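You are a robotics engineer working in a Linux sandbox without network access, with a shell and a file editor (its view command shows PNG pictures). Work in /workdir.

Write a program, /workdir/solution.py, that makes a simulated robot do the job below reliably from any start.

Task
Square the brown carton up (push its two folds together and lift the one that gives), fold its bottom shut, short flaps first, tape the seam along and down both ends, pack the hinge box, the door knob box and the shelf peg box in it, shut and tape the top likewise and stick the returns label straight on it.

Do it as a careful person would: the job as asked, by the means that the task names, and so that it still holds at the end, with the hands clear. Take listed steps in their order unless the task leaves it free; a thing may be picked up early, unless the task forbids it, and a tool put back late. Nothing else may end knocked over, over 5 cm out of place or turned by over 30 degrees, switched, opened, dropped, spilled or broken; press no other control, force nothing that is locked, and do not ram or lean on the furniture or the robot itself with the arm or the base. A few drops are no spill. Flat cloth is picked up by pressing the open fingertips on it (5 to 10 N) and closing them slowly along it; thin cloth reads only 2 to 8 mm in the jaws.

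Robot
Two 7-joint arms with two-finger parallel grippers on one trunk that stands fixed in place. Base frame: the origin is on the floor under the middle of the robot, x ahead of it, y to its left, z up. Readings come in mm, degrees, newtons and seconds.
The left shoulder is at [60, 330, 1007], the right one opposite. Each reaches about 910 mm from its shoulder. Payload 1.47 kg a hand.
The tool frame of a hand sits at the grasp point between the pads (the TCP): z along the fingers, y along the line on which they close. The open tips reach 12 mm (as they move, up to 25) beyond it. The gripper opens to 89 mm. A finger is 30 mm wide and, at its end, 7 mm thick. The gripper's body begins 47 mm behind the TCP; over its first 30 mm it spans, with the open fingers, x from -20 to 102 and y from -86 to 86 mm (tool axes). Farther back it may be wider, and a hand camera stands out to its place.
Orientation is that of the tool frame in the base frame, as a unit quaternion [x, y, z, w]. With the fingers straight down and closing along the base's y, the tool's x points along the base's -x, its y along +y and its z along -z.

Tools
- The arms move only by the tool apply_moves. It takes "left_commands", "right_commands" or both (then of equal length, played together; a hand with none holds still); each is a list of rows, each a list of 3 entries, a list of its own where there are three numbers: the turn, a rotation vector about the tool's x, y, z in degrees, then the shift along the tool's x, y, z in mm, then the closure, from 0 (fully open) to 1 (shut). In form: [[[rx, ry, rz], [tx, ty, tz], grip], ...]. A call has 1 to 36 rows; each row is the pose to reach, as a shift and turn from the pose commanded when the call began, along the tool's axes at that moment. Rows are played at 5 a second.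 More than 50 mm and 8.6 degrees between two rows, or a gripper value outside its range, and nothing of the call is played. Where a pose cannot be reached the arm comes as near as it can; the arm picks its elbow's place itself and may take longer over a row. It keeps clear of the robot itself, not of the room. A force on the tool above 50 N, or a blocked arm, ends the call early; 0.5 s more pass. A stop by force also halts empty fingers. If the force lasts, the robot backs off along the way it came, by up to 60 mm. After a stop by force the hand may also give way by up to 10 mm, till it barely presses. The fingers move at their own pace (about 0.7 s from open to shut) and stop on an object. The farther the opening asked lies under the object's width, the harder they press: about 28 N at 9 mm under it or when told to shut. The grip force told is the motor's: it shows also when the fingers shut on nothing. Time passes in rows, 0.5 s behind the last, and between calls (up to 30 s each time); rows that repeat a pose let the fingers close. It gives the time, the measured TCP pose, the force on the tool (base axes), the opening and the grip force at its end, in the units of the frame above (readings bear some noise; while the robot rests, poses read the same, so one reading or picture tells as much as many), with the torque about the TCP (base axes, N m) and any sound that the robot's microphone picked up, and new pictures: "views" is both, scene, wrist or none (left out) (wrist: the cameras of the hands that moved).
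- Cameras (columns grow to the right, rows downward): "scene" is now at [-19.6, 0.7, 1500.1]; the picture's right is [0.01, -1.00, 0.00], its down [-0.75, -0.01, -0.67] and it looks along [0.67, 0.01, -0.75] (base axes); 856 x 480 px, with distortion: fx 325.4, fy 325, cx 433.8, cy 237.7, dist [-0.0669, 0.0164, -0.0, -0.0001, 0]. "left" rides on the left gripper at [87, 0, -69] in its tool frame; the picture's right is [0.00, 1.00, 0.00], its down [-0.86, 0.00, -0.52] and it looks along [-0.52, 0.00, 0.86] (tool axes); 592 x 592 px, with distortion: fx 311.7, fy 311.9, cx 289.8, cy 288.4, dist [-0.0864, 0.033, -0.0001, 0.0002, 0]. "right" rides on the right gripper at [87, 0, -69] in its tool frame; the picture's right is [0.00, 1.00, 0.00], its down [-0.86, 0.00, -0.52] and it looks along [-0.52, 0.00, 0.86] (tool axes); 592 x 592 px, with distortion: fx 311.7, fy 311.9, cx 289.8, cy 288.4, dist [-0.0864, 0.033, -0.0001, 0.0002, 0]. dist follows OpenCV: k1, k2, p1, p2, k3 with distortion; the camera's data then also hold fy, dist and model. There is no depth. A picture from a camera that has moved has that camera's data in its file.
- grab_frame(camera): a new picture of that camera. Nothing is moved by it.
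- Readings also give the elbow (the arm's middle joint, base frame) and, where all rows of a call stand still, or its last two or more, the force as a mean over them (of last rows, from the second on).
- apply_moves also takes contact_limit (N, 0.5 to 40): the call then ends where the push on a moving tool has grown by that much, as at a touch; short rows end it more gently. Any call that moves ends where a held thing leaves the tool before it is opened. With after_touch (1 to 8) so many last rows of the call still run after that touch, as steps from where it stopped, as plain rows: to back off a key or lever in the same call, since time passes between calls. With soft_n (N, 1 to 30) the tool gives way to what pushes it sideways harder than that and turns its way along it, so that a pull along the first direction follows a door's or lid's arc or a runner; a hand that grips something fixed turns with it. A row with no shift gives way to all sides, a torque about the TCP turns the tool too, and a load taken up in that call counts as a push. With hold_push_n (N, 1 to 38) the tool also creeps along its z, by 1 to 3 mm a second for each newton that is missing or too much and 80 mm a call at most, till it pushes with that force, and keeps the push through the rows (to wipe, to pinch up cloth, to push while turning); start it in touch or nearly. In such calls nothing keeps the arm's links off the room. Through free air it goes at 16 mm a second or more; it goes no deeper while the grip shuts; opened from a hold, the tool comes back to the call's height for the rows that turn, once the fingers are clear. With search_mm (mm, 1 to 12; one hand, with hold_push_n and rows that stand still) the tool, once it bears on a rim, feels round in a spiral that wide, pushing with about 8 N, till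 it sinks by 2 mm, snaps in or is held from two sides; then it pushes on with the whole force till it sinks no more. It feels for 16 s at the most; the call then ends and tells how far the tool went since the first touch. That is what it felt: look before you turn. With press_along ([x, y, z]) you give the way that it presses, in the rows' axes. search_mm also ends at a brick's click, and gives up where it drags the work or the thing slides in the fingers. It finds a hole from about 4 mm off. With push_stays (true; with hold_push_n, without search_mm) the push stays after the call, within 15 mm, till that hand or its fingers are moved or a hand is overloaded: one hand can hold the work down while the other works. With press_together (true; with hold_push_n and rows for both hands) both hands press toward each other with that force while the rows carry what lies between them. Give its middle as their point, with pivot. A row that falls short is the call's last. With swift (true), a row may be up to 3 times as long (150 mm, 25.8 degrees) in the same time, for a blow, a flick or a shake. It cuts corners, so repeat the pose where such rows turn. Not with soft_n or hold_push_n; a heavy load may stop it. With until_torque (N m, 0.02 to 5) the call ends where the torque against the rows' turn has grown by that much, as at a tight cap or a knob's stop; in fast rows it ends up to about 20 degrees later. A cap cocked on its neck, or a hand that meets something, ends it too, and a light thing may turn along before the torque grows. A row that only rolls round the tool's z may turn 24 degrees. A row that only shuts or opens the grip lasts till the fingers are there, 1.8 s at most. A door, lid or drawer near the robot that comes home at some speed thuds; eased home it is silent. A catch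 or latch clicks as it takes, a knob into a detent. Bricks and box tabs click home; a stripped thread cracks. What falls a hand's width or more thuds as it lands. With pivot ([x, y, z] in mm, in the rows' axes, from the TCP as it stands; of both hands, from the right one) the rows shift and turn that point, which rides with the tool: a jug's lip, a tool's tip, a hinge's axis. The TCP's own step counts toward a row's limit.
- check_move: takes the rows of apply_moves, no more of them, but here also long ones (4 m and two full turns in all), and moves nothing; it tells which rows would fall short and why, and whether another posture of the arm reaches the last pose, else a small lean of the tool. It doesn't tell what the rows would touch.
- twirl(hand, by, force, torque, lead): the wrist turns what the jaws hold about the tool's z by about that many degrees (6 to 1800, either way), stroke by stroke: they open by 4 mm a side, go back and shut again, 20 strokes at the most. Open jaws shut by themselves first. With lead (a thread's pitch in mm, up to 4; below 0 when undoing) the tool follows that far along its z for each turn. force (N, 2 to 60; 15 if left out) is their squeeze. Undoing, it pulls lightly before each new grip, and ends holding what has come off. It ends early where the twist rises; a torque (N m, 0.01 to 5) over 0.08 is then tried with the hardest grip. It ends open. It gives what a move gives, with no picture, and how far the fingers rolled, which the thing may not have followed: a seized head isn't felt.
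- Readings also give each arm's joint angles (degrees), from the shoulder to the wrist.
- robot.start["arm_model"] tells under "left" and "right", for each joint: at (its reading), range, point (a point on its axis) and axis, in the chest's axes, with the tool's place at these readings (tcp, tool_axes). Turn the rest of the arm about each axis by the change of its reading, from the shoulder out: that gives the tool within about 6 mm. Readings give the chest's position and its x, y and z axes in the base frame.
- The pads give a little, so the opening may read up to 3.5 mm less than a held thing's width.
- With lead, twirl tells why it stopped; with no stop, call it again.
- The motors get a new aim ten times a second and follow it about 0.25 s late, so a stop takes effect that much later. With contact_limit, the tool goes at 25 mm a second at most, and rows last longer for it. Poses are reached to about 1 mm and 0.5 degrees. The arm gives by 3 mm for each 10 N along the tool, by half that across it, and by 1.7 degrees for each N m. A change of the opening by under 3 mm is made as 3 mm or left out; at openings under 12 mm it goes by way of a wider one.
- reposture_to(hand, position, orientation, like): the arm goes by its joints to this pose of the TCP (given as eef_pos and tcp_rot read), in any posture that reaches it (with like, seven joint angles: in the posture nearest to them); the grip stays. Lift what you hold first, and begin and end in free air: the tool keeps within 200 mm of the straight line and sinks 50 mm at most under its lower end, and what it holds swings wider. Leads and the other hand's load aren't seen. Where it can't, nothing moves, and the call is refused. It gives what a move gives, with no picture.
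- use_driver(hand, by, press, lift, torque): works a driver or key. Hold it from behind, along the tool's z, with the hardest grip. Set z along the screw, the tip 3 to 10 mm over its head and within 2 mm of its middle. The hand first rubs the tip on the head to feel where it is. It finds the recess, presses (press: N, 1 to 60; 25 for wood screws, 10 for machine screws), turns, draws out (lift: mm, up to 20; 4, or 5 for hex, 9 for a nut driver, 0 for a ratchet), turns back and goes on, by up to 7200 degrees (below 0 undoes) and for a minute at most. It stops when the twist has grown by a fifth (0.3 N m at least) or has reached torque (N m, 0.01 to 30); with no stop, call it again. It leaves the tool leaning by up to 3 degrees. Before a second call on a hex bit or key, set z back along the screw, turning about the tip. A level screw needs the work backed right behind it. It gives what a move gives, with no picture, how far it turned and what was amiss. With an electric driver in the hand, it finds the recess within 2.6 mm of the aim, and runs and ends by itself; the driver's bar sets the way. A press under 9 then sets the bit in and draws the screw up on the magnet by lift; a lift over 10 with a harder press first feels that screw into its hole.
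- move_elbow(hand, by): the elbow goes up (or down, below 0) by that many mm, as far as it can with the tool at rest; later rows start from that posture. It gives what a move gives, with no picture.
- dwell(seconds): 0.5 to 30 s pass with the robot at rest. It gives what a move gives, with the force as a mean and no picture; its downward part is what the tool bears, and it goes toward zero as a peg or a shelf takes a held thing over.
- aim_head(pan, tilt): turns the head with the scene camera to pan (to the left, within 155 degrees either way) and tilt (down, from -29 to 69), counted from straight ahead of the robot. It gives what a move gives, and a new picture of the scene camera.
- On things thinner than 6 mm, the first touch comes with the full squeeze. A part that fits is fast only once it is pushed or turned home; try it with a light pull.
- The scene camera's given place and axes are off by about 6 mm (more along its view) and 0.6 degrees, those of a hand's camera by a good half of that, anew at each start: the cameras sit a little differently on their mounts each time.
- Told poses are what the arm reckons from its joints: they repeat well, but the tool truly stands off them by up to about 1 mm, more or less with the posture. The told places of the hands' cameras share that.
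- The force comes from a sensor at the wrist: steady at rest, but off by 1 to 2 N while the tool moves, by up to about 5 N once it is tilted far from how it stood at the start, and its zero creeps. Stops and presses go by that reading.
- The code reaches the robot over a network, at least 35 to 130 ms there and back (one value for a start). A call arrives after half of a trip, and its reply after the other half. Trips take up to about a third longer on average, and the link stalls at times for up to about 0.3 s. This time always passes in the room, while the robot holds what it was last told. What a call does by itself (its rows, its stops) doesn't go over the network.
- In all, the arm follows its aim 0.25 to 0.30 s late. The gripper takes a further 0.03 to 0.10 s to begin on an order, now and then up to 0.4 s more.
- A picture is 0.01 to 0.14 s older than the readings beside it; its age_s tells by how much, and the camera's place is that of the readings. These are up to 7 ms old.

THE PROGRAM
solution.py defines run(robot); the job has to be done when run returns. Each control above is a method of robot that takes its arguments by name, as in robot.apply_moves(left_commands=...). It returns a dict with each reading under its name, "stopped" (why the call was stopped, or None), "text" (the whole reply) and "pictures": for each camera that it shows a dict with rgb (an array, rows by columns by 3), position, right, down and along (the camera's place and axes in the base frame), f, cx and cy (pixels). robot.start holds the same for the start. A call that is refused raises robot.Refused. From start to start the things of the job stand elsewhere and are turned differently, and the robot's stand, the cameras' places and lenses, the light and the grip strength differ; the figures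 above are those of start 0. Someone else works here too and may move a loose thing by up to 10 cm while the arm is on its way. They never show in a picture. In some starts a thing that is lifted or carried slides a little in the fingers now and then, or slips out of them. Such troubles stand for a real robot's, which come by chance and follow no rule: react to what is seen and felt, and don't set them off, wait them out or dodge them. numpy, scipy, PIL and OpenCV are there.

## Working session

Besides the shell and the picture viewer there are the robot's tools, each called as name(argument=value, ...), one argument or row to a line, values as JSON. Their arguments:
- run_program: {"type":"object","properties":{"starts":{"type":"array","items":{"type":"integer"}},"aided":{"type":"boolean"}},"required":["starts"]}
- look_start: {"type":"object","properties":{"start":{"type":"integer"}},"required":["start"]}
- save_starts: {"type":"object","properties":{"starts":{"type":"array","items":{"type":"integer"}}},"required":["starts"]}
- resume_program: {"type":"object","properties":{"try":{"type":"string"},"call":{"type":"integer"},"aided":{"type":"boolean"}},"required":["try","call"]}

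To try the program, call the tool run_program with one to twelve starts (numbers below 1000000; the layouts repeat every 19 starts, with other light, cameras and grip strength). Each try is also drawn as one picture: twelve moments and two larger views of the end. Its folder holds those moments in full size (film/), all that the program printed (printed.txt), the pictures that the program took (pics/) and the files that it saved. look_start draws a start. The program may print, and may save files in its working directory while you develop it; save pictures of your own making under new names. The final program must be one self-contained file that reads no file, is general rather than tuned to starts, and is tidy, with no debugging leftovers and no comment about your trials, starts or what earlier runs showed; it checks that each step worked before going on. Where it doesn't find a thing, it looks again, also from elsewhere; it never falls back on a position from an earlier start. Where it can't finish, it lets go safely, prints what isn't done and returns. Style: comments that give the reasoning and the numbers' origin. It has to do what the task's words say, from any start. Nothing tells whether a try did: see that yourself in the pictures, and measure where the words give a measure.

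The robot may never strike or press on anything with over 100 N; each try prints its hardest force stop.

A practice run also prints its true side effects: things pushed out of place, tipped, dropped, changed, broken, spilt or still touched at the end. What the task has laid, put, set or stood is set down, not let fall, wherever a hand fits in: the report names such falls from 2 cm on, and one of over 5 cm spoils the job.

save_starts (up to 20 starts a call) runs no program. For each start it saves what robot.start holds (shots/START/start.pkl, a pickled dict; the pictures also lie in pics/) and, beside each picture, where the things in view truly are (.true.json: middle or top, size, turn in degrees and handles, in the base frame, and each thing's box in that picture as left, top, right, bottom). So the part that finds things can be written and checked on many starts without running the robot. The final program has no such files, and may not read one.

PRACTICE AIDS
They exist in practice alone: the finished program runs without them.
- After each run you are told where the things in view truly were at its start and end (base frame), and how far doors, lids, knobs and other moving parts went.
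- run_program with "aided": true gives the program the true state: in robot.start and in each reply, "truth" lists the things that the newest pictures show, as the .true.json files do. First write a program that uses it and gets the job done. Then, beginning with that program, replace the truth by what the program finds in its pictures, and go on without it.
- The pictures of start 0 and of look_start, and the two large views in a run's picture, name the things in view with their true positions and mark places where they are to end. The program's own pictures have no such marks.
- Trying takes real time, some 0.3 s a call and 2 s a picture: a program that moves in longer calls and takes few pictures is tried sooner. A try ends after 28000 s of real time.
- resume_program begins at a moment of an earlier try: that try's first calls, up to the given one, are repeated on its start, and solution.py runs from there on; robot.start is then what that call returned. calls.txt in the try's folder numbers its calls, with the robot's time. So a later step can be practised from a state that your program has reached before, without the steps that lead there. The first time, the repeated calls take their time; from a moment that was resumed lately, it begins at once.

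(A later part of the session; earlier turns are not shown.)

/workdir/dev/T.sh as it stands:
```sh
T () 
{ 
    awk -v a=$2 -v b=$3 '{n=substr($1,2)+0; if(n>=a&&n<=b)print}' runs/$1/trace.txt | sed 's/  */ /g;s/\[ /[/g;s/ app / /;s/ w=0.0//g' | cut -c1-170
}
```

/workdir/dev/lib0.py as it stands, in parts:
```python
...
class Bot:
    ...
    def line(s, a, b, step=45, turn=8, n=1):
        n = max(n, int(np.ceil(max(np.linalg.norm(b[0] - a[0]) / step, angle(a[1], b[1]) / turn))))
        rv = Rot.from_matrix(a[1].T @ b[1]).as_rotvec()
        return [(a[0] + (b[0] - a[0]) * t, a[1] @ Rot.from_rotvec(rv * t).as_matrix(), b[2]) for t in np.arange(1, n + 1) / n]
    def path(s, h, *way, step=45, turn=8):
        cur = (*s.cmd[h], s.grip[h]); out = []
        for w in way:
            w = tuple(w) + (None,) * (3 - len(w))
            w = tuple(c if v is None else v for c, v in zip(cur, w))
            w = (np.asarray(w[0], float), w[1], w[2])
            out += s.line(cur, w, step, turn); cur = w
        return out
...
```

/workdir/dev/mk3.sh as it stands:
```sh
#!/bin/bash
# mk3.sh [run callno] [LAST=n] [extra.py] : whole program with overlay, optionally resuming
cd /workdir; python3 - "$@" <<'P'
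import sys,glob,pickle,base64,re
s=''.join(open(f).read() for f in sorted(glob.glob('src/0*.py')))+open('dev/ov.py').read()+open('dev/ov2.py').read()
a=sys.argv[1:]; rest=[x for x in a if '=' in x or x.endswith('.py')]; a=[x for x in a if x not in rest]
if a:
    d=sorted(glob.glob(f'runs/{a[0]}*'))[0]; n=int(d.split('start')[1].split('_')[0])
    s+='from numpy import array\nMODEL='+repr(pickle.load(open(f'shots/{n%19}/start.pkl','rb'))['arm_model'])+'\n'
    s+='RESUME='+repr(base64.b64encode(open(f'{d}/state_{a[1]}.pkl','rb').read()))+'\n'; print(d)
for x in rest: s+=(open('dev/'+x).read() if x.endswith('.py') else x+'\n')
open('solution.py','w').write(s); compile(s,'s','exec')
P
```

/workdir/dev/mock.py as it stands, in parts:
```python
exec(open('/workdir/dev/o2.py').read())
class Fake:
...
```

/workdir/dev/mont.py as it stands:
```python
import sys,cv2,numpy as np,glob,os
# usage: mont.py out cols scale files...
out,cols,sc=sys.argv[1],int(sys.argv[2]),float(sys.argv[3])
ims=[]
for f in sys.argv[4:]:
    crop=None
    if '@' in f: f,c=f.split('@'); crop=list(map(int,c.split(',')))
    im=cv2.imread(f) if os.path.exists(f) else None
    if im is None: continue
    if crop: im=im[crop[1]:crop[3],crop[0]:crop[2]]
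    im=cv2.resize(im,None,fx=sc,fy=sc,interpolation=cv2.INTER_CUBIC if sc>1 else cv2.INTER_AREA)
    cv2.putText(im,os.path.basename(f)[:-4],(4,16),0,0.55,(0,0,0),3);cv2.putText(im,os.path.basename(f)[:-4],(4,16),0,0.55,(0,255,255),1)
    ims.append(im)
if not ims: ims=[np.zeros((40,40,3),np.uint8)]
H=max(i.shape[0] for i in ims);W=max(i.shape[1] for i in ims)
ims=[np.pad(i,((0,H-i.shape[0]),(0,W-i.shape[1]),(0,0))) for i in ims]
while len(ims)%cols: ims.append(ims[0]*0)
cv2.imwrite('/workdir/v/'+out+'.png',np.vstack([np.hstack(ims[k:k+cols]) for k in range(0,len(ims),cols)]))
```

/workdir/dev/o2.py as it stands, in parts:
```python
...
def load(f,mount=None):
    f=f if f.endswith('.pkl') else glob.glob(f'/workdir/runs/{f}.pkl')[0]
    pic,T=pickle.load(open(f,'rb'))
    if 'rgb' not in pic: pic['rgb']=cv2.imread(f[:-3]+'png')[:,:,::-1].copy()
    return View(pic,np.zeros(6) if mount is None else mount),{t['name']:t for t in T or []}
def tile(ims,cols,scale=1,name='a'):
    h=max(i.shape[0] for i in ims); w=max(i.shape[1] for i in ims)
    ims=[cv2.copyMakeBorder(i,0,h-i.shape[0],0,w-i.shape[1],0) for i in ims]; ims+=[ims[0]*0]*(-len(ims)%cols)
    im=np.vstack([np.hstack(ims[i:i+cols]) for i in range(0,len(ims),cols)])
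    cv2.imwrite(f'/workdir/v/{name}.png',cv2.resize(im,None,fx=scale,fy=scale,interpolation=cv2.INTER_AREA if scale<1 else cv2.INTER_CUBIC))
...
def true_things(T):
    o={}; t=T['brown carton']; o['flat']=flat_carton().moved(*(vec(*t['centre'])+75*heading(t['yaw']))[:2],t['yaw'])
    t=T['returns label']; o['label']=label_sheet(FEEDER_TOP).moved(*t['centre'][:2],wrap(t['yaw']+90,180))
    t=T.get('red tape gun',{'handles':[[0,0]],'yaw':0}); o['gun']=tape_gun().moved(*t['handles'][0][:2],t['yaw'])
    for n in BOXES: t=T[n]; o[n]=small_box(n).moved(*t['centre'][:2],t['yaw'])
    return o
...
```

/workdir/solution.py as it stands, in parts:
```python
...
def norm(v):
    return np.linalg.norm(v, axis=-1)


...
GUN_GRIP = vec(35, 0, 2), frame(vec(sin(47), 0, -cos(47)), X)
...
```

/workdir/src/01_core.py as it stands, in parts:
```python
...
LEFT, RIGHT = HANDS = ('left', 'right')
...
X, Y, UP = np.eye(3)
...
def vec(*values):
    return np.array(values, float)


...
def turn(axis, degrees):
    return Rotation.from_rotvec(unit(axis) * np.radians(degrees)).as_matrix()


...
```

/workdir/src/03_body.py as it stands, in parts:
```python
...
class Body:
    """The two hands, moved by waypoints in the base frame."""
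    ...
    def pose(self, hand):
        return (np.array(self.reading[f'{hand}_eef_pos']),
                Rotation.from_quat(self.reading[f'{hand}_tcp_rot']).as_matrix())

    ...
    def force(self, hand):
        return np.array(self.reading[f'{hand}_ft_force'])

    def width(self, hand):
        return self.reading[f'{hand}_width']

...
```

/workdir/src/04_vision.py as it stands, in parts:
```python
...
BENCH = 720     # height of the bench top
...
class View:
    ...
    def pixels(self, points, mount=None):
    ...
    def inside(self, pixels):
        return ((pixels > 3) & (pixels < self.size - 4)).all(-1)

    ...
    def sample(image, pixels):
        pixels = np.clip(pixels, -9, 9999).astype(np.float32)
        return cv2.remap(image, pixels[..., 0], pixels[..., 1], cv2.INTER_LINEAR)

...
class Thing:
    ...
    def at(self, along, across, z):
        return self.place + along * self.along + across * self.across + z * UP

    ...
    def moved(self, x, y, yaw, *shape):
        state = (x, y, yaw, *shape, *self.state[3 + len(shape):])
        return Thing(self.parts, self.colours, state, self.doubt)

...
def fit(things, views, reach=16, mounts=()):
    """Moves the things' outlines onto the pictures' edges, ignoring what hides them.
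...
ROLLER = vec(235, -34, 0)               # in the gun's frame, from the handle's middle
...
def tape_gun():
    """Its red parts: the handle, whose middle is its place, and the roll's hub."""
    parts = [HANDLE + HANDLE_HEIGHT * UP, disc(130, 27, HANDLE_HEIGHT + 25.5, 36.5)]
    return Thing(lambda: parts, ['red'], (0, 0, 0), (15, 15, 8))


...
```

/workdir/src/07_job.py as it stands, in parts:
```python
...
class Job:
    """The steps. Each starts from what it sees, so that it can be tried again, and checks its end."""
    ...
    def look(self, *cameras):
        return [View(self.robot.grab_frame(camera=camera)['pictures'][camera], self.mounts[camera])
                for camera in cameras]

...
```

```bash
cd /workdir; cat > /tmp/g.py <<'E'
exec(open('/workdir/dev/o2.py').read())
import inspect
ims=[]
for n in ('0006_right','0009_right','0012_right','0135_right','0138_right','0140_right'):
    v,T=load('074_start17/'+n); t=T.get('red tape gun')
    if not t: continue
    g=tape_gun().moved(*t['handles'][0][:2],t['yaw']); g.state[:]=g.state; fit([g],[v],6)
    # orthographic view at roller top height
    s,u=np.meshgrid(np.arange(150,290,.25),np.arange(40,-80,-.25))
    P=g.place+s[...,None]*g.along+u[...,None]*g.across+(BENCH+54)*UP
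    px=v.pixels(P)
    if v.inside(px).mean()<.8: continue
    im=v.sample(v.picture['rgb'][:,:,::-1].copy(),px); im=np.clip(im.astype(float)*1.6,0,255).astype(np.uint8)
    for a in range(160,290,20): cv2.line(im,((a-150)*4,0),((a-150)*4,8),(0,255,0)); cv2.putText(im,str(a),((a-150)*4-10,20),0,.35,(0,255,0))
    for a in range(-60,40,20): cv2.line(im,(0,(40-a)*4),(8,(40-a)*4),(0,255,0)); cv2.putText(im,str(a),(10,(40-a)*4+4),0,.35,(0,255,0))
    cv2.circle(im,((235-150)*4,(40+34)*4),40,(255,0,255)); cv2.putText(im,n,(400,470),0,.5,(0,255,255)); ims.append(im)
print(len(ims)); tile(ims[:4],2)
E
python3 /tmp/g.py
```

```text
5
```

View /workdir/v/a.png

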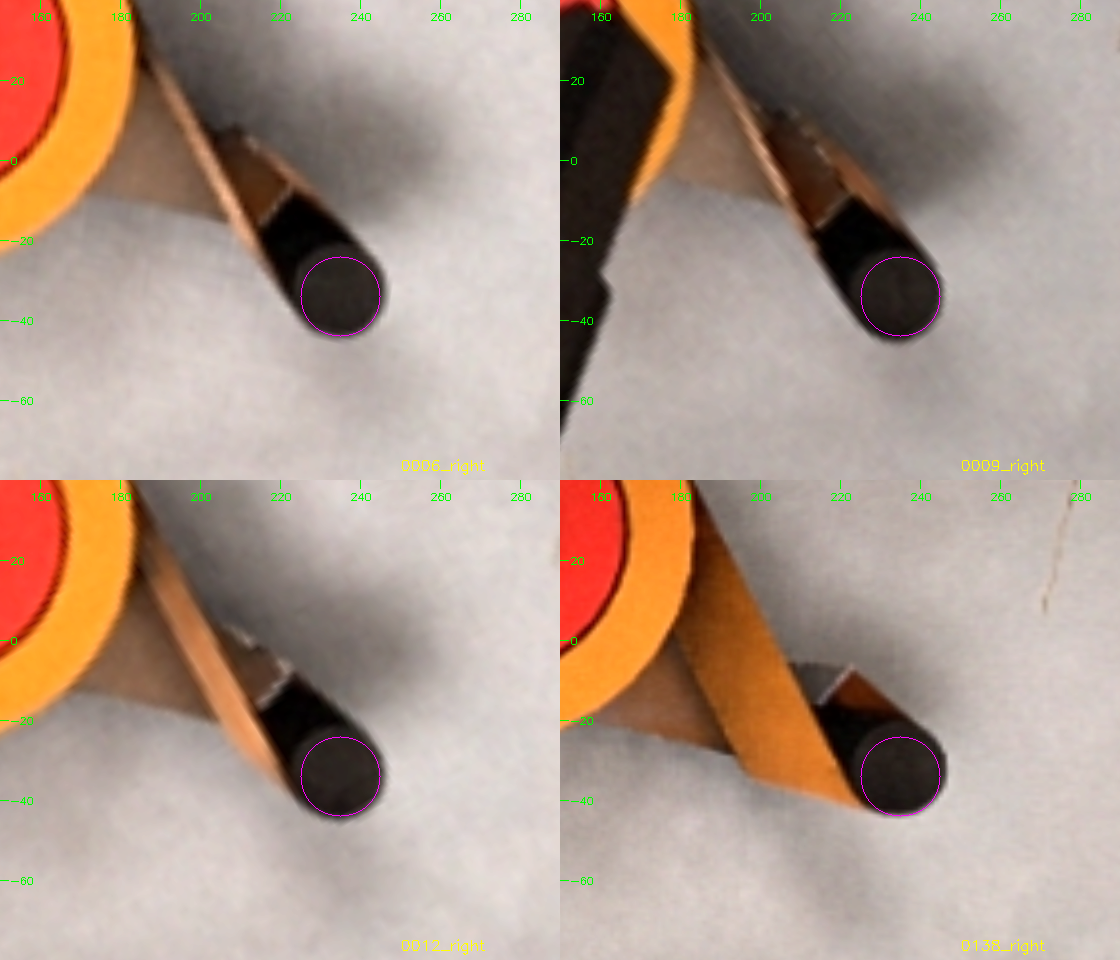

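```bash
cd /workdir/runs; python3 ../dev/mont.py a 3 1.4 074_start17/0205_left.png@120,60,440,380 074_start17/0206_right.png@130,60,450,380 074_start17/0211_right.png@130,230,450,550 074_start42/0565_left.png@120,60,440,380 074_start42/0566_right.png@130,60,450,380 074_start42/0571_right.png@130,230,450,550; cd ..; . dev/T.sh; T 074_start42 512 556 | grep -v " rep " | sed 's/|l.*|r/|r/' | cut -c1-80 | awk 'NR<18||NR>25'
```

```text
#514 t=908 |r [718. -235.8 1089.3] F=[0.4 -0.5 -4.1] w=22.0
#515 t=910 |r [729.8 -243.8 966.9] F=[0.2 -0.4 -3.8] w=22.0
#516 t=912 |r [726.7 -241.3 966.2] F=[0.3 -0.1 -4.4] w=22.0
#517 t=913 |r [723.8 -238. 965.9] F=[0.3 -0.5 -4. ] w=22.0
#518 t=914 |r [721.5 -236.7 966.4] F=[1.3 -1.8 -4. ] w=22.0
#519 t=914 |r [719.6 -235.2 967.4] F=[2.7 -2.3 -4.1] w=22.0
#520 t=915 |r [718.5 -234.2 967.1] F=[3.6 -2.7 -3.7] w=22.0
#521 t=916 |r [716.6 -233.7 967.7] F=[4.2 -2.8 -4.3] w=22.0
#522 t=917 |r [716.1 -233.2 967.6] F=[4.4 -3.2 -4.3] w=22.0
#523 t=918 |r [714.8 -233.3 968.3] F=[4.8 -3.3 -3.8] w=22.0
#524 t=918 |r [714.3 -232.5 968.4] F=[4.7 -3.6 -3.9] w=22.0
#525 t=919 |r [713.8 -232.3 968.6] F=[5.5 -3.9 -4.3] w=22.0
#526 t=923 |r [694.2 -216.3 1017.8] F=[3.9 -3.2 -4.1] w=22.4
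#527 t=923 |r [693.8 -215.3 1022.3] F=[2.5 -2.3 -2.6] w=22.4
#528 t=924 |r [693.6 -214.6 1025.2] F=[2.2 -2.2 -1.6] w=22.4
#529 t=925 |r [693.1 -213.7 1026.6] F=[1.9 -1.7 -1.6] w=22.4
#530 t=926 |r [685.2 -208. 1028.3] F=[0.2 -0.5 1.7] w=22.0
#539 t=946 |l [618.1 -107.3 832. ] F=[-0.4 -1. 0. ]
#540 t=947 |l [618.5 -107.6 828.5] F=[-0.4 -0.7 1.8]
#541 t=948 |l [618.6 -107.5 827.5] F=[-2.1 0.7 6.5]
#542 t=949 |l [618.6 -107.5 827. ] F=[-3.5 1.8 9.3]
#543 t=949 |l [618.5 -107.7 826.8] F=[-3.8 2.1 9.8]
#544 t=957 |r [456.5 -30. 992. ] F=[-0.4 -0.5 1.7] w=22.0
#545 t=961 |r [409. 7.2 958.2] F=[0. -0.6 -3.9] w=22.0
#546 t=962 |r [412. 4.2 958.3] F=[0. -0.5 -4. ] w=22.0
#547 t=962 |r [414.5 3. 957.6] F=[-0.2 -0.5 -4.2] w=22.0
#548 t=963 |r [416.9 1.6 958.1] F=[0.1 -0.3 -4. ] w=22.0
#549 t=964 |r [418.7 -0.3 958.7] F=[0. 1.1 -3.1] w=22.0
#550 t=965 |r [420.4 -0.9 959.5] F=[-5.5 3.3 1.4] w=22.0
#551 t=967 |r [417.5 4.7 944.6] F=[-10.6 7.1 17.9] w=23.2
#552 t=972 |r [351.7 51.5 1056.4] F=[-0.4 -0.3 -3.6] w=22.0
#553 t=974 |l [598.5 -92.2 878.7] F=[0.1 -0.9 -0.4]
#554 t=976 |r [351.8 51.7 1056.3] F=[-0.3 -1. -4.2] w=22.0
#555 t=978 |r [351.5 51.9 1056.5] F=[0.3 -0.8 -4.2] w=22.0
```

View /workdir/v/a.png

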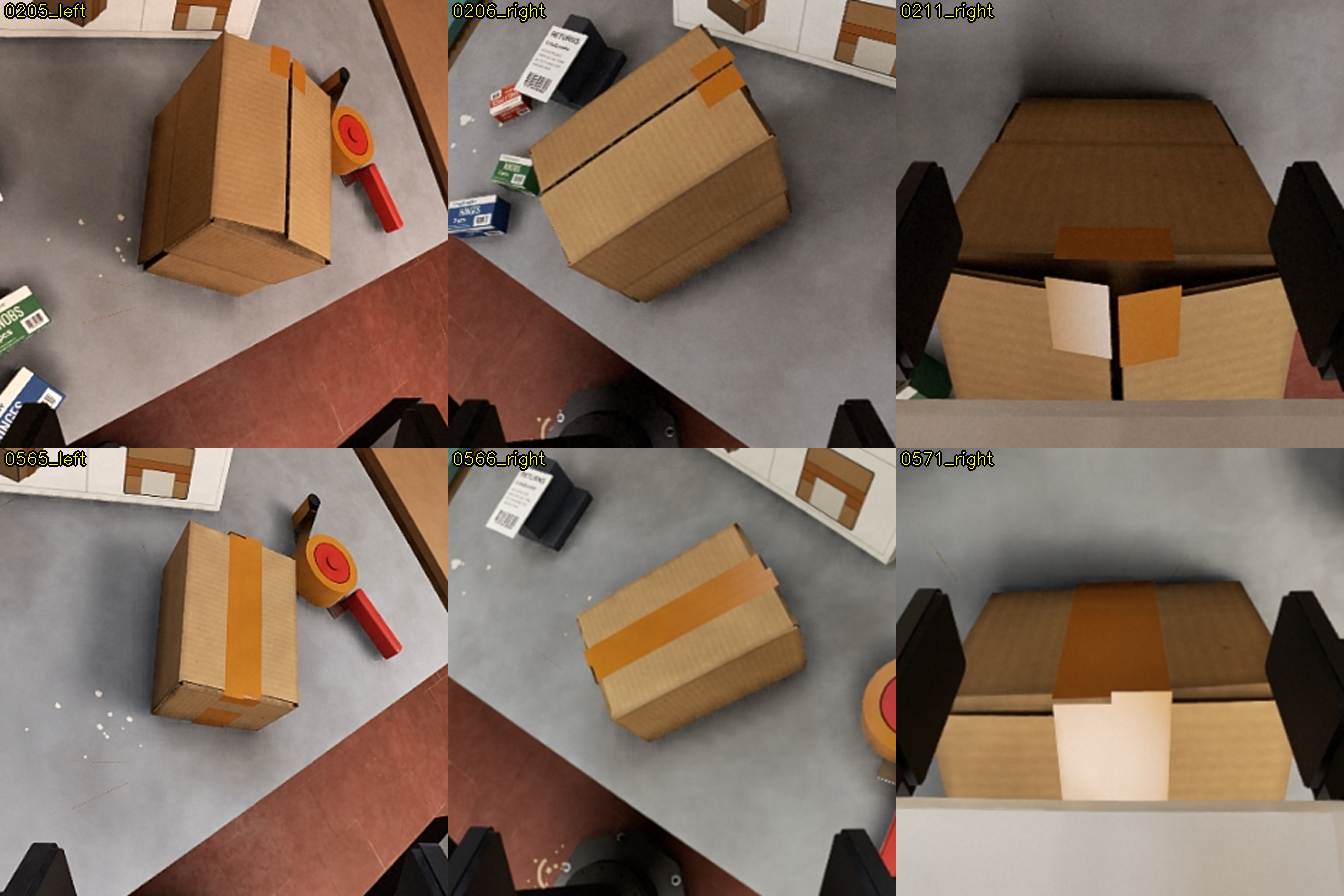

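```bash
cd /workdir; cat > dev/x_edge.py <<'E'
ON = [0]
_tg3 = Job.take_gun
def _tg4(j):
    g = _tg3(j); ON[:] = [j, g]; j.robot.T = {}; j.robot.keep = False; j.look(RIGHT); t = j.robot.T['red tape gun']; print(t)
    axes = turn(UP, t['yaw']); ON.append(axes.T @ (vec(*t['centre']) - vec(*t['handles'][0]))); print(ON[2], g[0]); return g
Job.take_gun = _tg4
_pl = Body.play
def _pl2(b, rows, **o):
    r = _pl(b, rows, **o)
    if ON[0] and RIGHT in rows and RIGHT in b.load:
        j, grip = ON[:2]; c = j.carton; A = np.column_stack([c.along, c.across, UP]); O = c.at(0, 0, j.rim + 2)
        def roller(p, R): return A.T @ (p + R @ grip[1].T @ (ROLLER - grip[0]) - O)
        aim, act = roller(*b.aim[RIGHT][:2]), roller(*b.pose(RIGHT))
        if abs(aim[0]) < 150 and aim[2] < 50 and abs(aim[1]) < 30:
            j.robot.T = {}; j.look(RIGHT, 'scene'); T = j.robot.T; g = T.get('red tape gun')
            s = f'#{b.robot.n} aim {aim[::2]} act {act} F {(A.T @ b.force(RIGHT))} w {b.width(RIGHT)} L {(A.T @ b.force(LEFT))[::2]}'
            if g:
                p, R = b.pose(RIGHT); G = R @ grip[1].T; s += f" gun {G.T @ (vec(*g['handles'][0]) - p) + grip[0]} {G.T @ (vec(*g['centre']) - vec(*g['handles'][0])) - ON[2]}"
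            for k in ('right wall', 'left wall', 'back bottom flap', 'front bottom flap'):
                t = T.get('brown carton ' + k)
                if t: s += f" {k[0]} {(A.T @ (vec(*t['centre']) - O))[::2]}" + (f"{t['now']:.0f}" if 'flap' in k else '')
            print(s)
    return r
Body.play = _pl2
E
dev/mk3.sh 074_start17 110 LAST=8 ALLOW=0 x_edge.py
```

```text
runs/074_start17
```

resume_program(
  try="074_start17",
  call=110,
  aided=true,
)

```text
start 17: the program ran to its end; ended at 409 s after 153 calls; force stops 0; side effects: none; picture: runs/075_start17/film.png
truly, at the start (base frame, mm): brown carton middle [571.0, -130.0, 722.0], turned -94.0 degrees; hinge box middle [448.0, 158.0, 738.0], turned -60.0 degrees; brown carton inside top [526.0, -127.0, 798.0], turned -94.0 degrees; door knob box middle [541.0, 124.0, 739.0], turned -77.0 degrees; shelf peg box middle [644.0, 239.0, 735.0], turned 132.0 degrees; returns label middle [703.0, 130.0, 795.0], turned -90.0 degrees; brown carton front bottom flap middle [482.0, -124.0, 722.0], turned to 0.0 degrees (shut 90.0, open 0.0); brown carton left bottom flap middle [488.0, -89.0, 728.0], turned to 0.0 degrees (shut 90.0, open 0.0); brown carton back bottom flap middle [472.0, -273.0, 731.0], turned to 0.0 degrees (shut 90.0, open 0.0); brown carton left wall middle [573.0, -95.0, 728.0], turned to 2.0 degrees (shut 90.0, open 0.0); brown carton back wall middle [561.0, -279.0, 731.0], turned to 178.0 degrees (shut 90.0, open 0.0); label feeder middle [729.0, 130.0, 757.0], turned -90.0 degrees; brown carton left top flap middle [658.0, -100.0, 728.0], turned to 0.0 degrees (shut 90.0, open 0.0); brown carton front top flap middle [659.0, -136.0, 722.0], turned to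 0.0 degrees (shut 90.0, open 0.0); brown carton back top flap middle [649.0, -285.0, 731.0], turned to 0.0 degrees (shut 90.0, open 0.0)
truly, at the end (base frame, mm): brown carton middle [577.0, -239.0, 846.0], turned -29.0 degrees; hinge box middle [448.0, 158.0, 738.0], turned -60.0 degrees; brown carton inside top [614.0, -172.0, 891.0], turned -29.0 degrees; door knob box middle [541.0, 124.0, 739.0], turned -77.0 degrees; shelf peg box middle [644.0, 239.0, 735.0], turned 132.0 degrees; returns label middle [703.0, 130.0, 795.0], turned -90.0 degrees; brown carton front bottom flap middle [591.0, -213.0, 921.0], turned to 52.0 degrees (shut 90.0, open 0.0); brown carton left bottom flap middle [548.0, -134.0, 894.0], turned to 89.6 degrees (shut 90.0, open 0.0); brown carton right bottom flap middle [676.0, -208.0, 892.0], turned to 91.7 degrees (shut 90.0, open 0.0); brown carton back bottom flap middle [632.0, -129.0, 920.0], turned to 53.3 degrees (shut 90.0, open 0.0); brown carton left wall middle [514.0, -117.0, 846.0], turned to 91.8 degrees (shut 90.0, open 0.0); brown carton back wall middle [647.0, -102.0, 846.0], turned to 88.2 degrees (shut 90.0, open 0.0); brown carton right wall middle [710.0, -225.0, 846.0], turned to 91.8 degrees (shut 90.0, open 0.0); red tape gun middle [618.0, -512.0, 749.0], turned 12.0 degrees; brown carton front top flap middle [577.0, -238.0, 758.0], turned to 1.6 degrees (shut 90.0, open 0.0)
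truly, parts that move: brown carton front bottom flap turns from 90 (shut) to 0 (open) degrees: 0 at the start, -0.3 to 88.6 on the way, 52 at the end; brown carton left bottom flap turns from 90 (shut) to 0 (open) degrees: 0 at the start, -2.1 to 165.2 on the way, 89.6 at the end; brown carton back bottom flap turns from 90 (shut) to 0 (open) degrees: 0 at the start, -6.8 to 90.4 on the way, 53.3 at the end; brown carton left wall turns from 90 (shut) to 0 (open) degrees: 2 at the start, 2 to 135 on the way, 91.8 at the end; brown carton back wall turns from 90 (shut) to 0 (open) degrees: 178 at the start, 45 to 178 on the way, 88.2 at the end; brown carton left top flap turns from 90 (shut) to 0 (open) degrees: 0 at the start, -1.3 to 0 on the way, -1.2 at the end; brown carton front top flap turns from 90 (shut) to 0 (open) degrees: 0 at the start, -0.3 to 2.4 on the way, 1.6 at the end; brown carton back top flap turns from 90 (shut) to 0 (open) degrees: 0 at the start, -1.5 to 1 on the way, -1.2 at the end
```

```bash
cd /workdir; dev/L 1 "xxxx|REFUSED" 330
```

```text
== runs/075_start17
[7] #110 see #136 m=0.53 [611 -169 -31 89 94 96 92 90] d=8/6 err [-0.2 0.6 0.4] th=88 [90, 91, 90, 87] z=846 tilt=90
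{'name': 'red tape gun', 'centre': [613.0, -507.0, 749.0], 'size': [307.0, 125.0, 58.0], 'yaw': 11.0, 'tilt': 0, 'foot_top_z': [720.0, 778.0], 'handles': [[524.0, -541.0, 749.0]]}
[93.9 16.4 0. ] [35.3 0. -1.1]
#160 aim [133. -42.] act [133.5 -3.9 -41.7] F [-0.1 0.1 -4.6] w 21.8 L [-3.9 11.3] gun [10.8 -0.3 -1.4] [-0.7 0.2 -8. ] l [-111.4 -53. ] b [2.9 -2. ]90 f [-2.4 0. ]88
#163 aim [128.8 -42. ] act [129.1 -3.6 -42.2] F [0. 0.1 -4.7] w 21.8 L [-4.5 11.7] gun [10.3 0.1 -1.6] [-0.7 0.4 -7.9] l [-111.4 -53. ] b [2.9 -2. ]90 f [-2.4 0. ]88
#166 aim [124.7 -42. ] act [126.7 -3.7 -41.4] F [1.2 -0. -4.7] w 21.8 L [-4.2 11.3] gun [10.2 0.6 -2.1] [-0.6 -0.3 -7.8] l [-111.4 -53. ] b [2.9 -2. ]90 f [-2.4 0. ]88
#169 aim [121.2 -42. ] act [124.7 -3.5 -41.5] F [2.9 -0. -4. ] w 21.8 L [-4.7 11.7] gun [11.1 0.2 -1.8] [-1.3 0.9 -7.3] l [-111.4 -53. ] b [2.9 -2. ]90 f [-2.4 0. ]88
#172 aim [118.7 -42. ] act [124. -4.2 -41.5] F [4. 0.3 -4.9] w 21.8 L [-4.5 11.6] gun [10.1 -0.1 -1.5] [-0.2 0.8 -8.8] l [-111.4 -53. ] b [2.9 -2. ]90 f [-2.4 0. ]88
#175 aim [116.8 -42. ] act [123.1 -4.3 -41. ] F [4. -0.1 -4.8] w 21.8 L [-4.5 11.6] gun [10.5 -0.5 -1.4] [-0.9 1.8 -8.5] l [-111.4 -53. ] b [2.9 -2. ]90 f [-2.4 0. ]88
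#178 aim [114.9 -42. ] act [123. -4.5 -41.1] F [5. 0. -5.] w 21.8 L [-4.6 11.6] gun [10.4 -0.4 -2.4] [-0.7 1.8 -7.5] l [-111.4 -53. ] b [2.9 -2. ]90 f [-2.4 0. ]88
#181 aim [113.5 -42. ] act [122.5 -4.4 -41.1] F [5.6 0. -4.6] w 21.8 L [-4.6 11.6] gun [10.3 -0.9 -1.8] [-0.5 2.1 -8.2] l [-111.4 -53. ] b [2.9 -2. ]90 f [-2.4 0. ]88
#184 aim [112.5 -42. ] act [122. -4.5 -41. ] F [5.2 -0.1 -4.6] w 21.8 L [-4.7 11.6] gun [10.4 -0.9 -1.7] [-0.5 2.4 -8.2] l [-111.4 -53. ] b [2.9 -2. ]90 f [-2.4 0. ]88
#187 aim [111.2 -42. ] act [122.1 -4.9 -40.9] F [6.4 0. -5.1] w 21.8 L [-4.7 11.6] gun [10.5 -0.3 -1.9] [-1.4 1.8 -8.1] l [-111.4 -53. ] b [2.9 -2. ]90 f [-2.4 0. ]88
 press #160+27 r went 21.8
#190 aim [111.2 9. ] act [115.9 -3.3 12.6] F [3. -0.1 -1.9] w 21.8 L [-5. 12.] gun [10.2 -0. -1.7] [-0.2 1.8 -7.9] l [-111.4 -53. ] b [2.9 -2. ]90 f [-2.4 0. ]88
#193 aim [111.2 12. ] act [114.6 -3.7 13.9] F [2.8 0. -2.9] w 21.8 L [-4.3 11.6] gun [10.7 -0.3 -1.6] [-1.5 1.9 -7.6] l [-111.4 -53. ] b [2.9 -2. ]90 f [-2.4 0. ]88
#196 aim [111.2 15. ] act [114. -3.7 15.7] F [2.5 -0.1 -3.5] w 21.8 L [-4.4 11.5] gun [10.5 -0.4 -1. ] [-0.8 1.5 -8.6] l [-111.4 -53. ] b [2.9 -2. ]90 f [-2.4 0. ]88
#199 aim [111.2 18. ] act [111.6 -3.4 18.8] F [1.1 -0.1 -3.5] w 21.8 L [-4.4 11.6] gun [10.8 -0.4 -1.3] [-1. 2.4 -8.3] l [-111.4 -53. ] b [2.9 -2. ]90 f [-2.4 0. ]88
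#202 aim [102.2 18. ] act [105.6 -2.9 21.4] F [2.5 0.2 1.6] w 21.8 L [-4. 11.4] gun [11. -0.4 -1.9] [-1.6 1.2 -8.1] l [-111.4 -53. ] b [2.9 -2. ]90 f [-2.4 -1. ]88
#205 aim [102.2 15.9] act [105.7 -3.5 21.3] F [1.8 0. 4.1] w 21.8 L [-3.7 11.2] gun [11. -0.2 -1.8] [-1.6 1.1 -8.3] l [-111.4 -53. ] b [2.9 -2. ]90 f [-2.4 -1. ]88
#208 aim [47.2 15.9] act [49.2 -1.5 20.2] F [1.2 0.4 2.6] w 21.8 L [-3.4 10.7] gun [10.4 -0.9 -1.5] [-1. 1.6 -8.7] l [-110.9 -53. ] b [3.4 -2. ]90 f [-1.9 -1. ]89
#222 aim [-139.8 -3.1] act [-139.3 -2.7 -2.3] F [0.2 0. -4.3] w 21.8 L [-4.7 13.5] gun [10.7 -0.5 -1.6] [-0.7 1.8 -8.4] r [112.4 -53. ] l [-110.9 -53. ] b [3.4 -1. ]89 f [-1.8 22. ]52
#225 aim [-136.5 -3.1] act [-136. -3.5 -2.6] F [0.2 0.1 -4.2] w 21.8 L [-4.4 13.4] gun [10.8 -0. -2.3] [-1. 1.6 -7. ] r [112.4 -53. ] l [-110.9 -53. ] b [3.4 -1. ]89 f [-1.8 22. ]52
#228 aim [-133.2 -3.1] act [-134.6 -3.1 -1.8] F [-2.5 -0.1 -2.7] w 21.8 L [-4.3 13.4] gun [11.2 -0.2 -1.7] [-1.5 1.6 -8. ] r [112.4 -53. ] l [-110.9 -53. ] b [3.4 -1. ]89 f [-1.8 22. ]52
#231 aim [-131.4 -3.1] act [-132.4 -2.9 -1.8] F [-2.5 -0.2 -2.9] w 21.8 L [-3.9 13. ] gun [10.6 -0.7 -1.1] [-0.8 2.1 -8.5] r [114.7 -53. ] l [-109.5 -53. ] b [3.4 -1. ]89 f [1.8 22. ]52
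#234 aim [-129.6 -3.1] act [-132.4 -2.8 -1.8] F [-3.9 -0.2 -1.9] w 21.8 L [-4. 13.2] gun [10.5 0.1 -1.9] [-0.9 0.9 -7.9] r [114.7 -53. ] l [-109.5 -53. ] b [3.4 -1. ]89 f [1.8 22. ]52
#237 aim [-128.5 -3.1] act [-129.9 -3. -1.4] F [-3.2 -0.1 -2.6] w 21.8 L [-4. 13.2] gun [10.6 0.2 -1.9] [-0.8 0.8 -7.9] r [116. -53.] l [-107.3 -53. ] b [3.4 -1. ]89 f [5.4 22. ]52
#240 aim [-127.1 -3.1] act [-129.3 -2.6 -1.5] F [-3.8 0.4 -1.9] w 21.8 L [-4. 13.4] gun [11.2 0.2 -1.5] [-0.9 0.9 -7.9] r [116.9 -53. ] l [-106.8 -53. ] b [3.4 -1. ]89 f [6.8 22. ]52
#243 aim [-126. -3.1] act [-128.6 -3.2 -1.4] F [-4.4 -0.4 -1.2] w 21.8 L [-3.5 13. ] gun [10.7 0.2 -1.7] [-0.9 0.8 -8. ] r [118.3 -53. ] l [-105.9 -53. ] b [3.4 -1. ]88 f [8.5 22. ]52
#246 aim [-126. -29.1] act [-129.3 6.9 -6.7] F [-14.1 0.8 15.2] w 22.2 L [-0.5 12.4] gun [9. -0.7 -3.8] [-0.3 2.6 -3. ] r [119.1 -53. ] l [-104.5 -53. ] b [4.3 0. ]88 f [10.8 22. ]52
 gun end #251 slid [-4.1 0.8 10. 0.7 -0.5 4.5]
 see #262 m=0.60 [612 -172 -30 91 83 83 58 57] d=3/0 err [0.9 0.3 -1.3] th=92 [89, 91, 53, 52] z=846 tilt=90
 trouble #262 [449. 150. 1130.] [456. -421. 1131.] TROUBLE the flaps have sprung open
end wall 586
```

```bash
cd /workdir; for f in runs/068_start13/solution.py runs/074_start13/solution.py; do awk '/^def tape_gun/,/return Thing/' $f; awk '/def take_gun/,/def return_gun/' $f; grep -A8 "^GUN_GRIP" $f | head -2; done > /tmp/both.txt; n=$(wc -l < /tmp/both.txt); diff <(head -$((n/2)) /tmp/both.txt) <(tail -$((n/2)) /tmp/both.txt); cat > /tmp/g2.py <<'E'
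exec(open('/workdir/dev/o2.py').read())
import os
# gun pose in the hand from the truth stored with the right camera's pictures
for d in sorted(glob.glob('/workdir/runs/068_*'))[:6]+sorted(glob.glob('/workdir/runs/074_*')):
    out=[]
    for f in sorted(glob.glob(d+'/*_right.pkl')):
        pic,T=pickle.load(open(f,'rb')); T={t['name']:t for t in T or []}; g=T.get('red tape gun')
        if not g: continue
        A=np.column_stack([pic[k] for k in ('right','down','along')]); M=np.array([[0,1,0],[-.856,0,-.517],[-.517,0,.856]]).T
        R=A@M.T; p=np.array(pic['position'])-R@vec(87,0,-69); G=R@GUN_GRIP[1].T
        h=G.T@(vec(*g['handles'][0])-p)+GUN_GRIP[0]; c=G.T@(vec(*g['centre'])-vec(*g['handles'][0]))
        if norm(h)<22: out.append(f"{os.path.basename(f)[:4]}:{h[0]:.0f},{h[2]:.0f}/{np.degrees(np.arctan2(c[2],c[0])):.0f}")
    print(d[-11:],*out)
E
python3 /tmp/g2.py
```

```text
3,5c3,4
<     handle = block((-57.5, 72), (-10, 10), (HANDLE_HEIGHT - 15, HANDLE_HEIGHT + 15))
<     hub = disc(130, 27, HANDLE_HEIGHT + 25.5, 36.5)
<     return Thing(lambda: [handle, hub], ['red'], (0, 0, 0), (15, 15, 8))
---
>     parts = [HANDLE + HANDLE_HEIGHT * UP, disc(130, 27, HANDLE_HEIGHT + 25.5, 36.5)]
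>     return Thing(lambda: parts, ['red'], (0, 0, 0), (15, 15, 8))
35a35
> LEG = 42                        # how far down each end the roller goes
068_start10 0249:2,5/0 0322:5,4/-1
068_start13 0238:5,4/0 0295:5,3/-0 0491:5,4/-0 0539:4,2/0
068_start14 0237:5,4/0 0287:12,4/-1 0491:3,5/-0 0554:12,3/-0
068_start15 0304:5,4/0
068_start16 0177:5,4/-0 0232:5,2/1
068_start17 0143:4,4/-0 0195:3,4/-0
074_start10 0218:3,4/0 0273:7,2/-4 0355:3,5/-0 0408:3,3/-0 0657:1,4/-0 0717:6,3/-0 0767:3,5/-0 0769:3,6/-1
074_start13 0164:6,4/0 0213:11,2/-0 0473:7,4/0 0523:5,2/-2
074_start14 0157:4,3/0 0209:6,3/0 0479:5,3/0 0546:3,2/-5 0564:-13,-3/3 0615:4,4/0 0665:3,2/-4 0741:4,4/0 0795:2,4/-0 0871:5,4/0 0921:7,-11/-3 0980:4,4/0
074_start15 0199:3,4/-0 0249:1,2/-1
074_start16 0167:5,4/-0 0218:4,3/-1 0429:5,4/-0 0477:5,2/-0
074_start17 0143:5,4/-0 0196:10,3/-4 0265:5,4/-0 0313:5,4/0 0507:5,4/0 0561:4,3/0
074_start18 0192:2,4/0 0248:5,4/0 0303:5,3/0
074_start38 0150:6,4/-0 0196:5,3/-0 0394:5,4/-0 0450:4,2/0
074_start40 0195:4,4/0 0248:5,3/-1
074_start42 0189:1,4/0 0245:9,3/-1 0442:1,3/0 0503:-0,4/-0 0556:2,2/2 0627:1,3/0 0675:2,3/0
074_start43 0166:2,3/-0 0214:3,4/-0
074_start44 0144:3,4/-0 0193:1,3/-0
```

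```bash
cd /workdir; wc -l src/*; ls runs | tail -20; cat src/01_core.py
```

```text
  106 src/01_core.py
   85 src/02_arm.py
  206 src/03_body.py
  353 src/04_vision.py
   98 src/05_plan.py
  130 src/06_hands.py
  830 src/07_job.py
 1808 total
068_start45
068_start50
069_start44
070_start15
071_start15
072_start15
073_start15
074_start10
074_start13
074_start14
074_start15
074_start16
074_start17
074_start18
074_start38
074_start40
074_start42
074_start43
074_start44
075_start17
"""Make up a flat carton, pack three small boxes in it, tape it shut and label it.

Lengths are in mm, angles in degrees, forces in N, places in the base frame.
A pose is (position, orientation matrix); a waypoint may add the grip's closure.
"""
import re
from contextlib import suppress

import cv2
import numpy as np
from scipy.spatial.transform import Rotation

LEFT, RIGHT = HANDS = ('left', 'right')
SIDE = {LEFT: 1, RIGHT: -1}
X, Y, UP = np.eye(3)


class Trouble(Exception):
    """A step did not work; the text says what was seen or felt."""


class Shortfall(Trouble):
    """A hand did not get as far as it was sent."""


def require(condition, otherwise):
    if not condition:
        raise Trouble(otherwise)


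# ---------------------------------------------------------------- geometry

def vec(*values):
    return np.array(values, float)


def norm(v):
    return np.linalg.norm(v, axis=-1)


def unit(v):
    return v / norm(v)[..., None]


def sin(degrees):
    return np.sin(np.radians(degrees))


def cos(degrees):
    return np.cos(np.radians(degrees))


def heading(yaw):
    return vec(cos(yaw), sin(yaw), 0)


def yaw_of(v):
    return np.degrees(np.arctan2(v[1], v[0]))


def wrap(degrees, period=360):
    return (degrees + period / 2) % period - period / 2


def at_height(p, z):
    return vec(p[0], p[1], z)


def turn(axis, degrees):
    return Rotation.from_rotvec(unit(axis) * np.radians(degrees)).as_matrix()


def rotvec(R):
    return Rotation.from_matrix(R).as_rotvec()


def angle_between(Ra, Rb):
    return np.degrees(norm(rotvec(Ra.T @ Rb)))


def frame(fingers, camera_side):
    """Tool orientation: fingers along one direction, the camera towards another."""
    z = unit(fingers)
    x = unit(camera_side - z * (camera_side @ z))
    return np.column_stack([x, np.cross(z, x), z])


def steps_between(a, b, step, swing):
    return max(1, int(np.ceil(max(norm(b[0] - a[0]) / step, angle_between(a[1], b[1]) / swing))))


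def between(a, b, count):
    """The poses that lead from a to b in so many even steps."""
    r = rotvec(a[1].T @ b[1])
    return [(a[0] + (b[0] - a[0]) * t, a[1] @ Rotation.from_rotvec(r * t).as_matrix())
            for t in np.arange(1, count + 1) / count]


def shifted(pose, by):
    return (pose[0] + by, *pose[1:])


def swung(pose, centre, axis, degrees):
    """A pose turned about an axis through a point."""
    R = turn(axis, degrees)
    return (centre + R @ (pose[0] - centre), R @ pose[1], *pose[2:])
```

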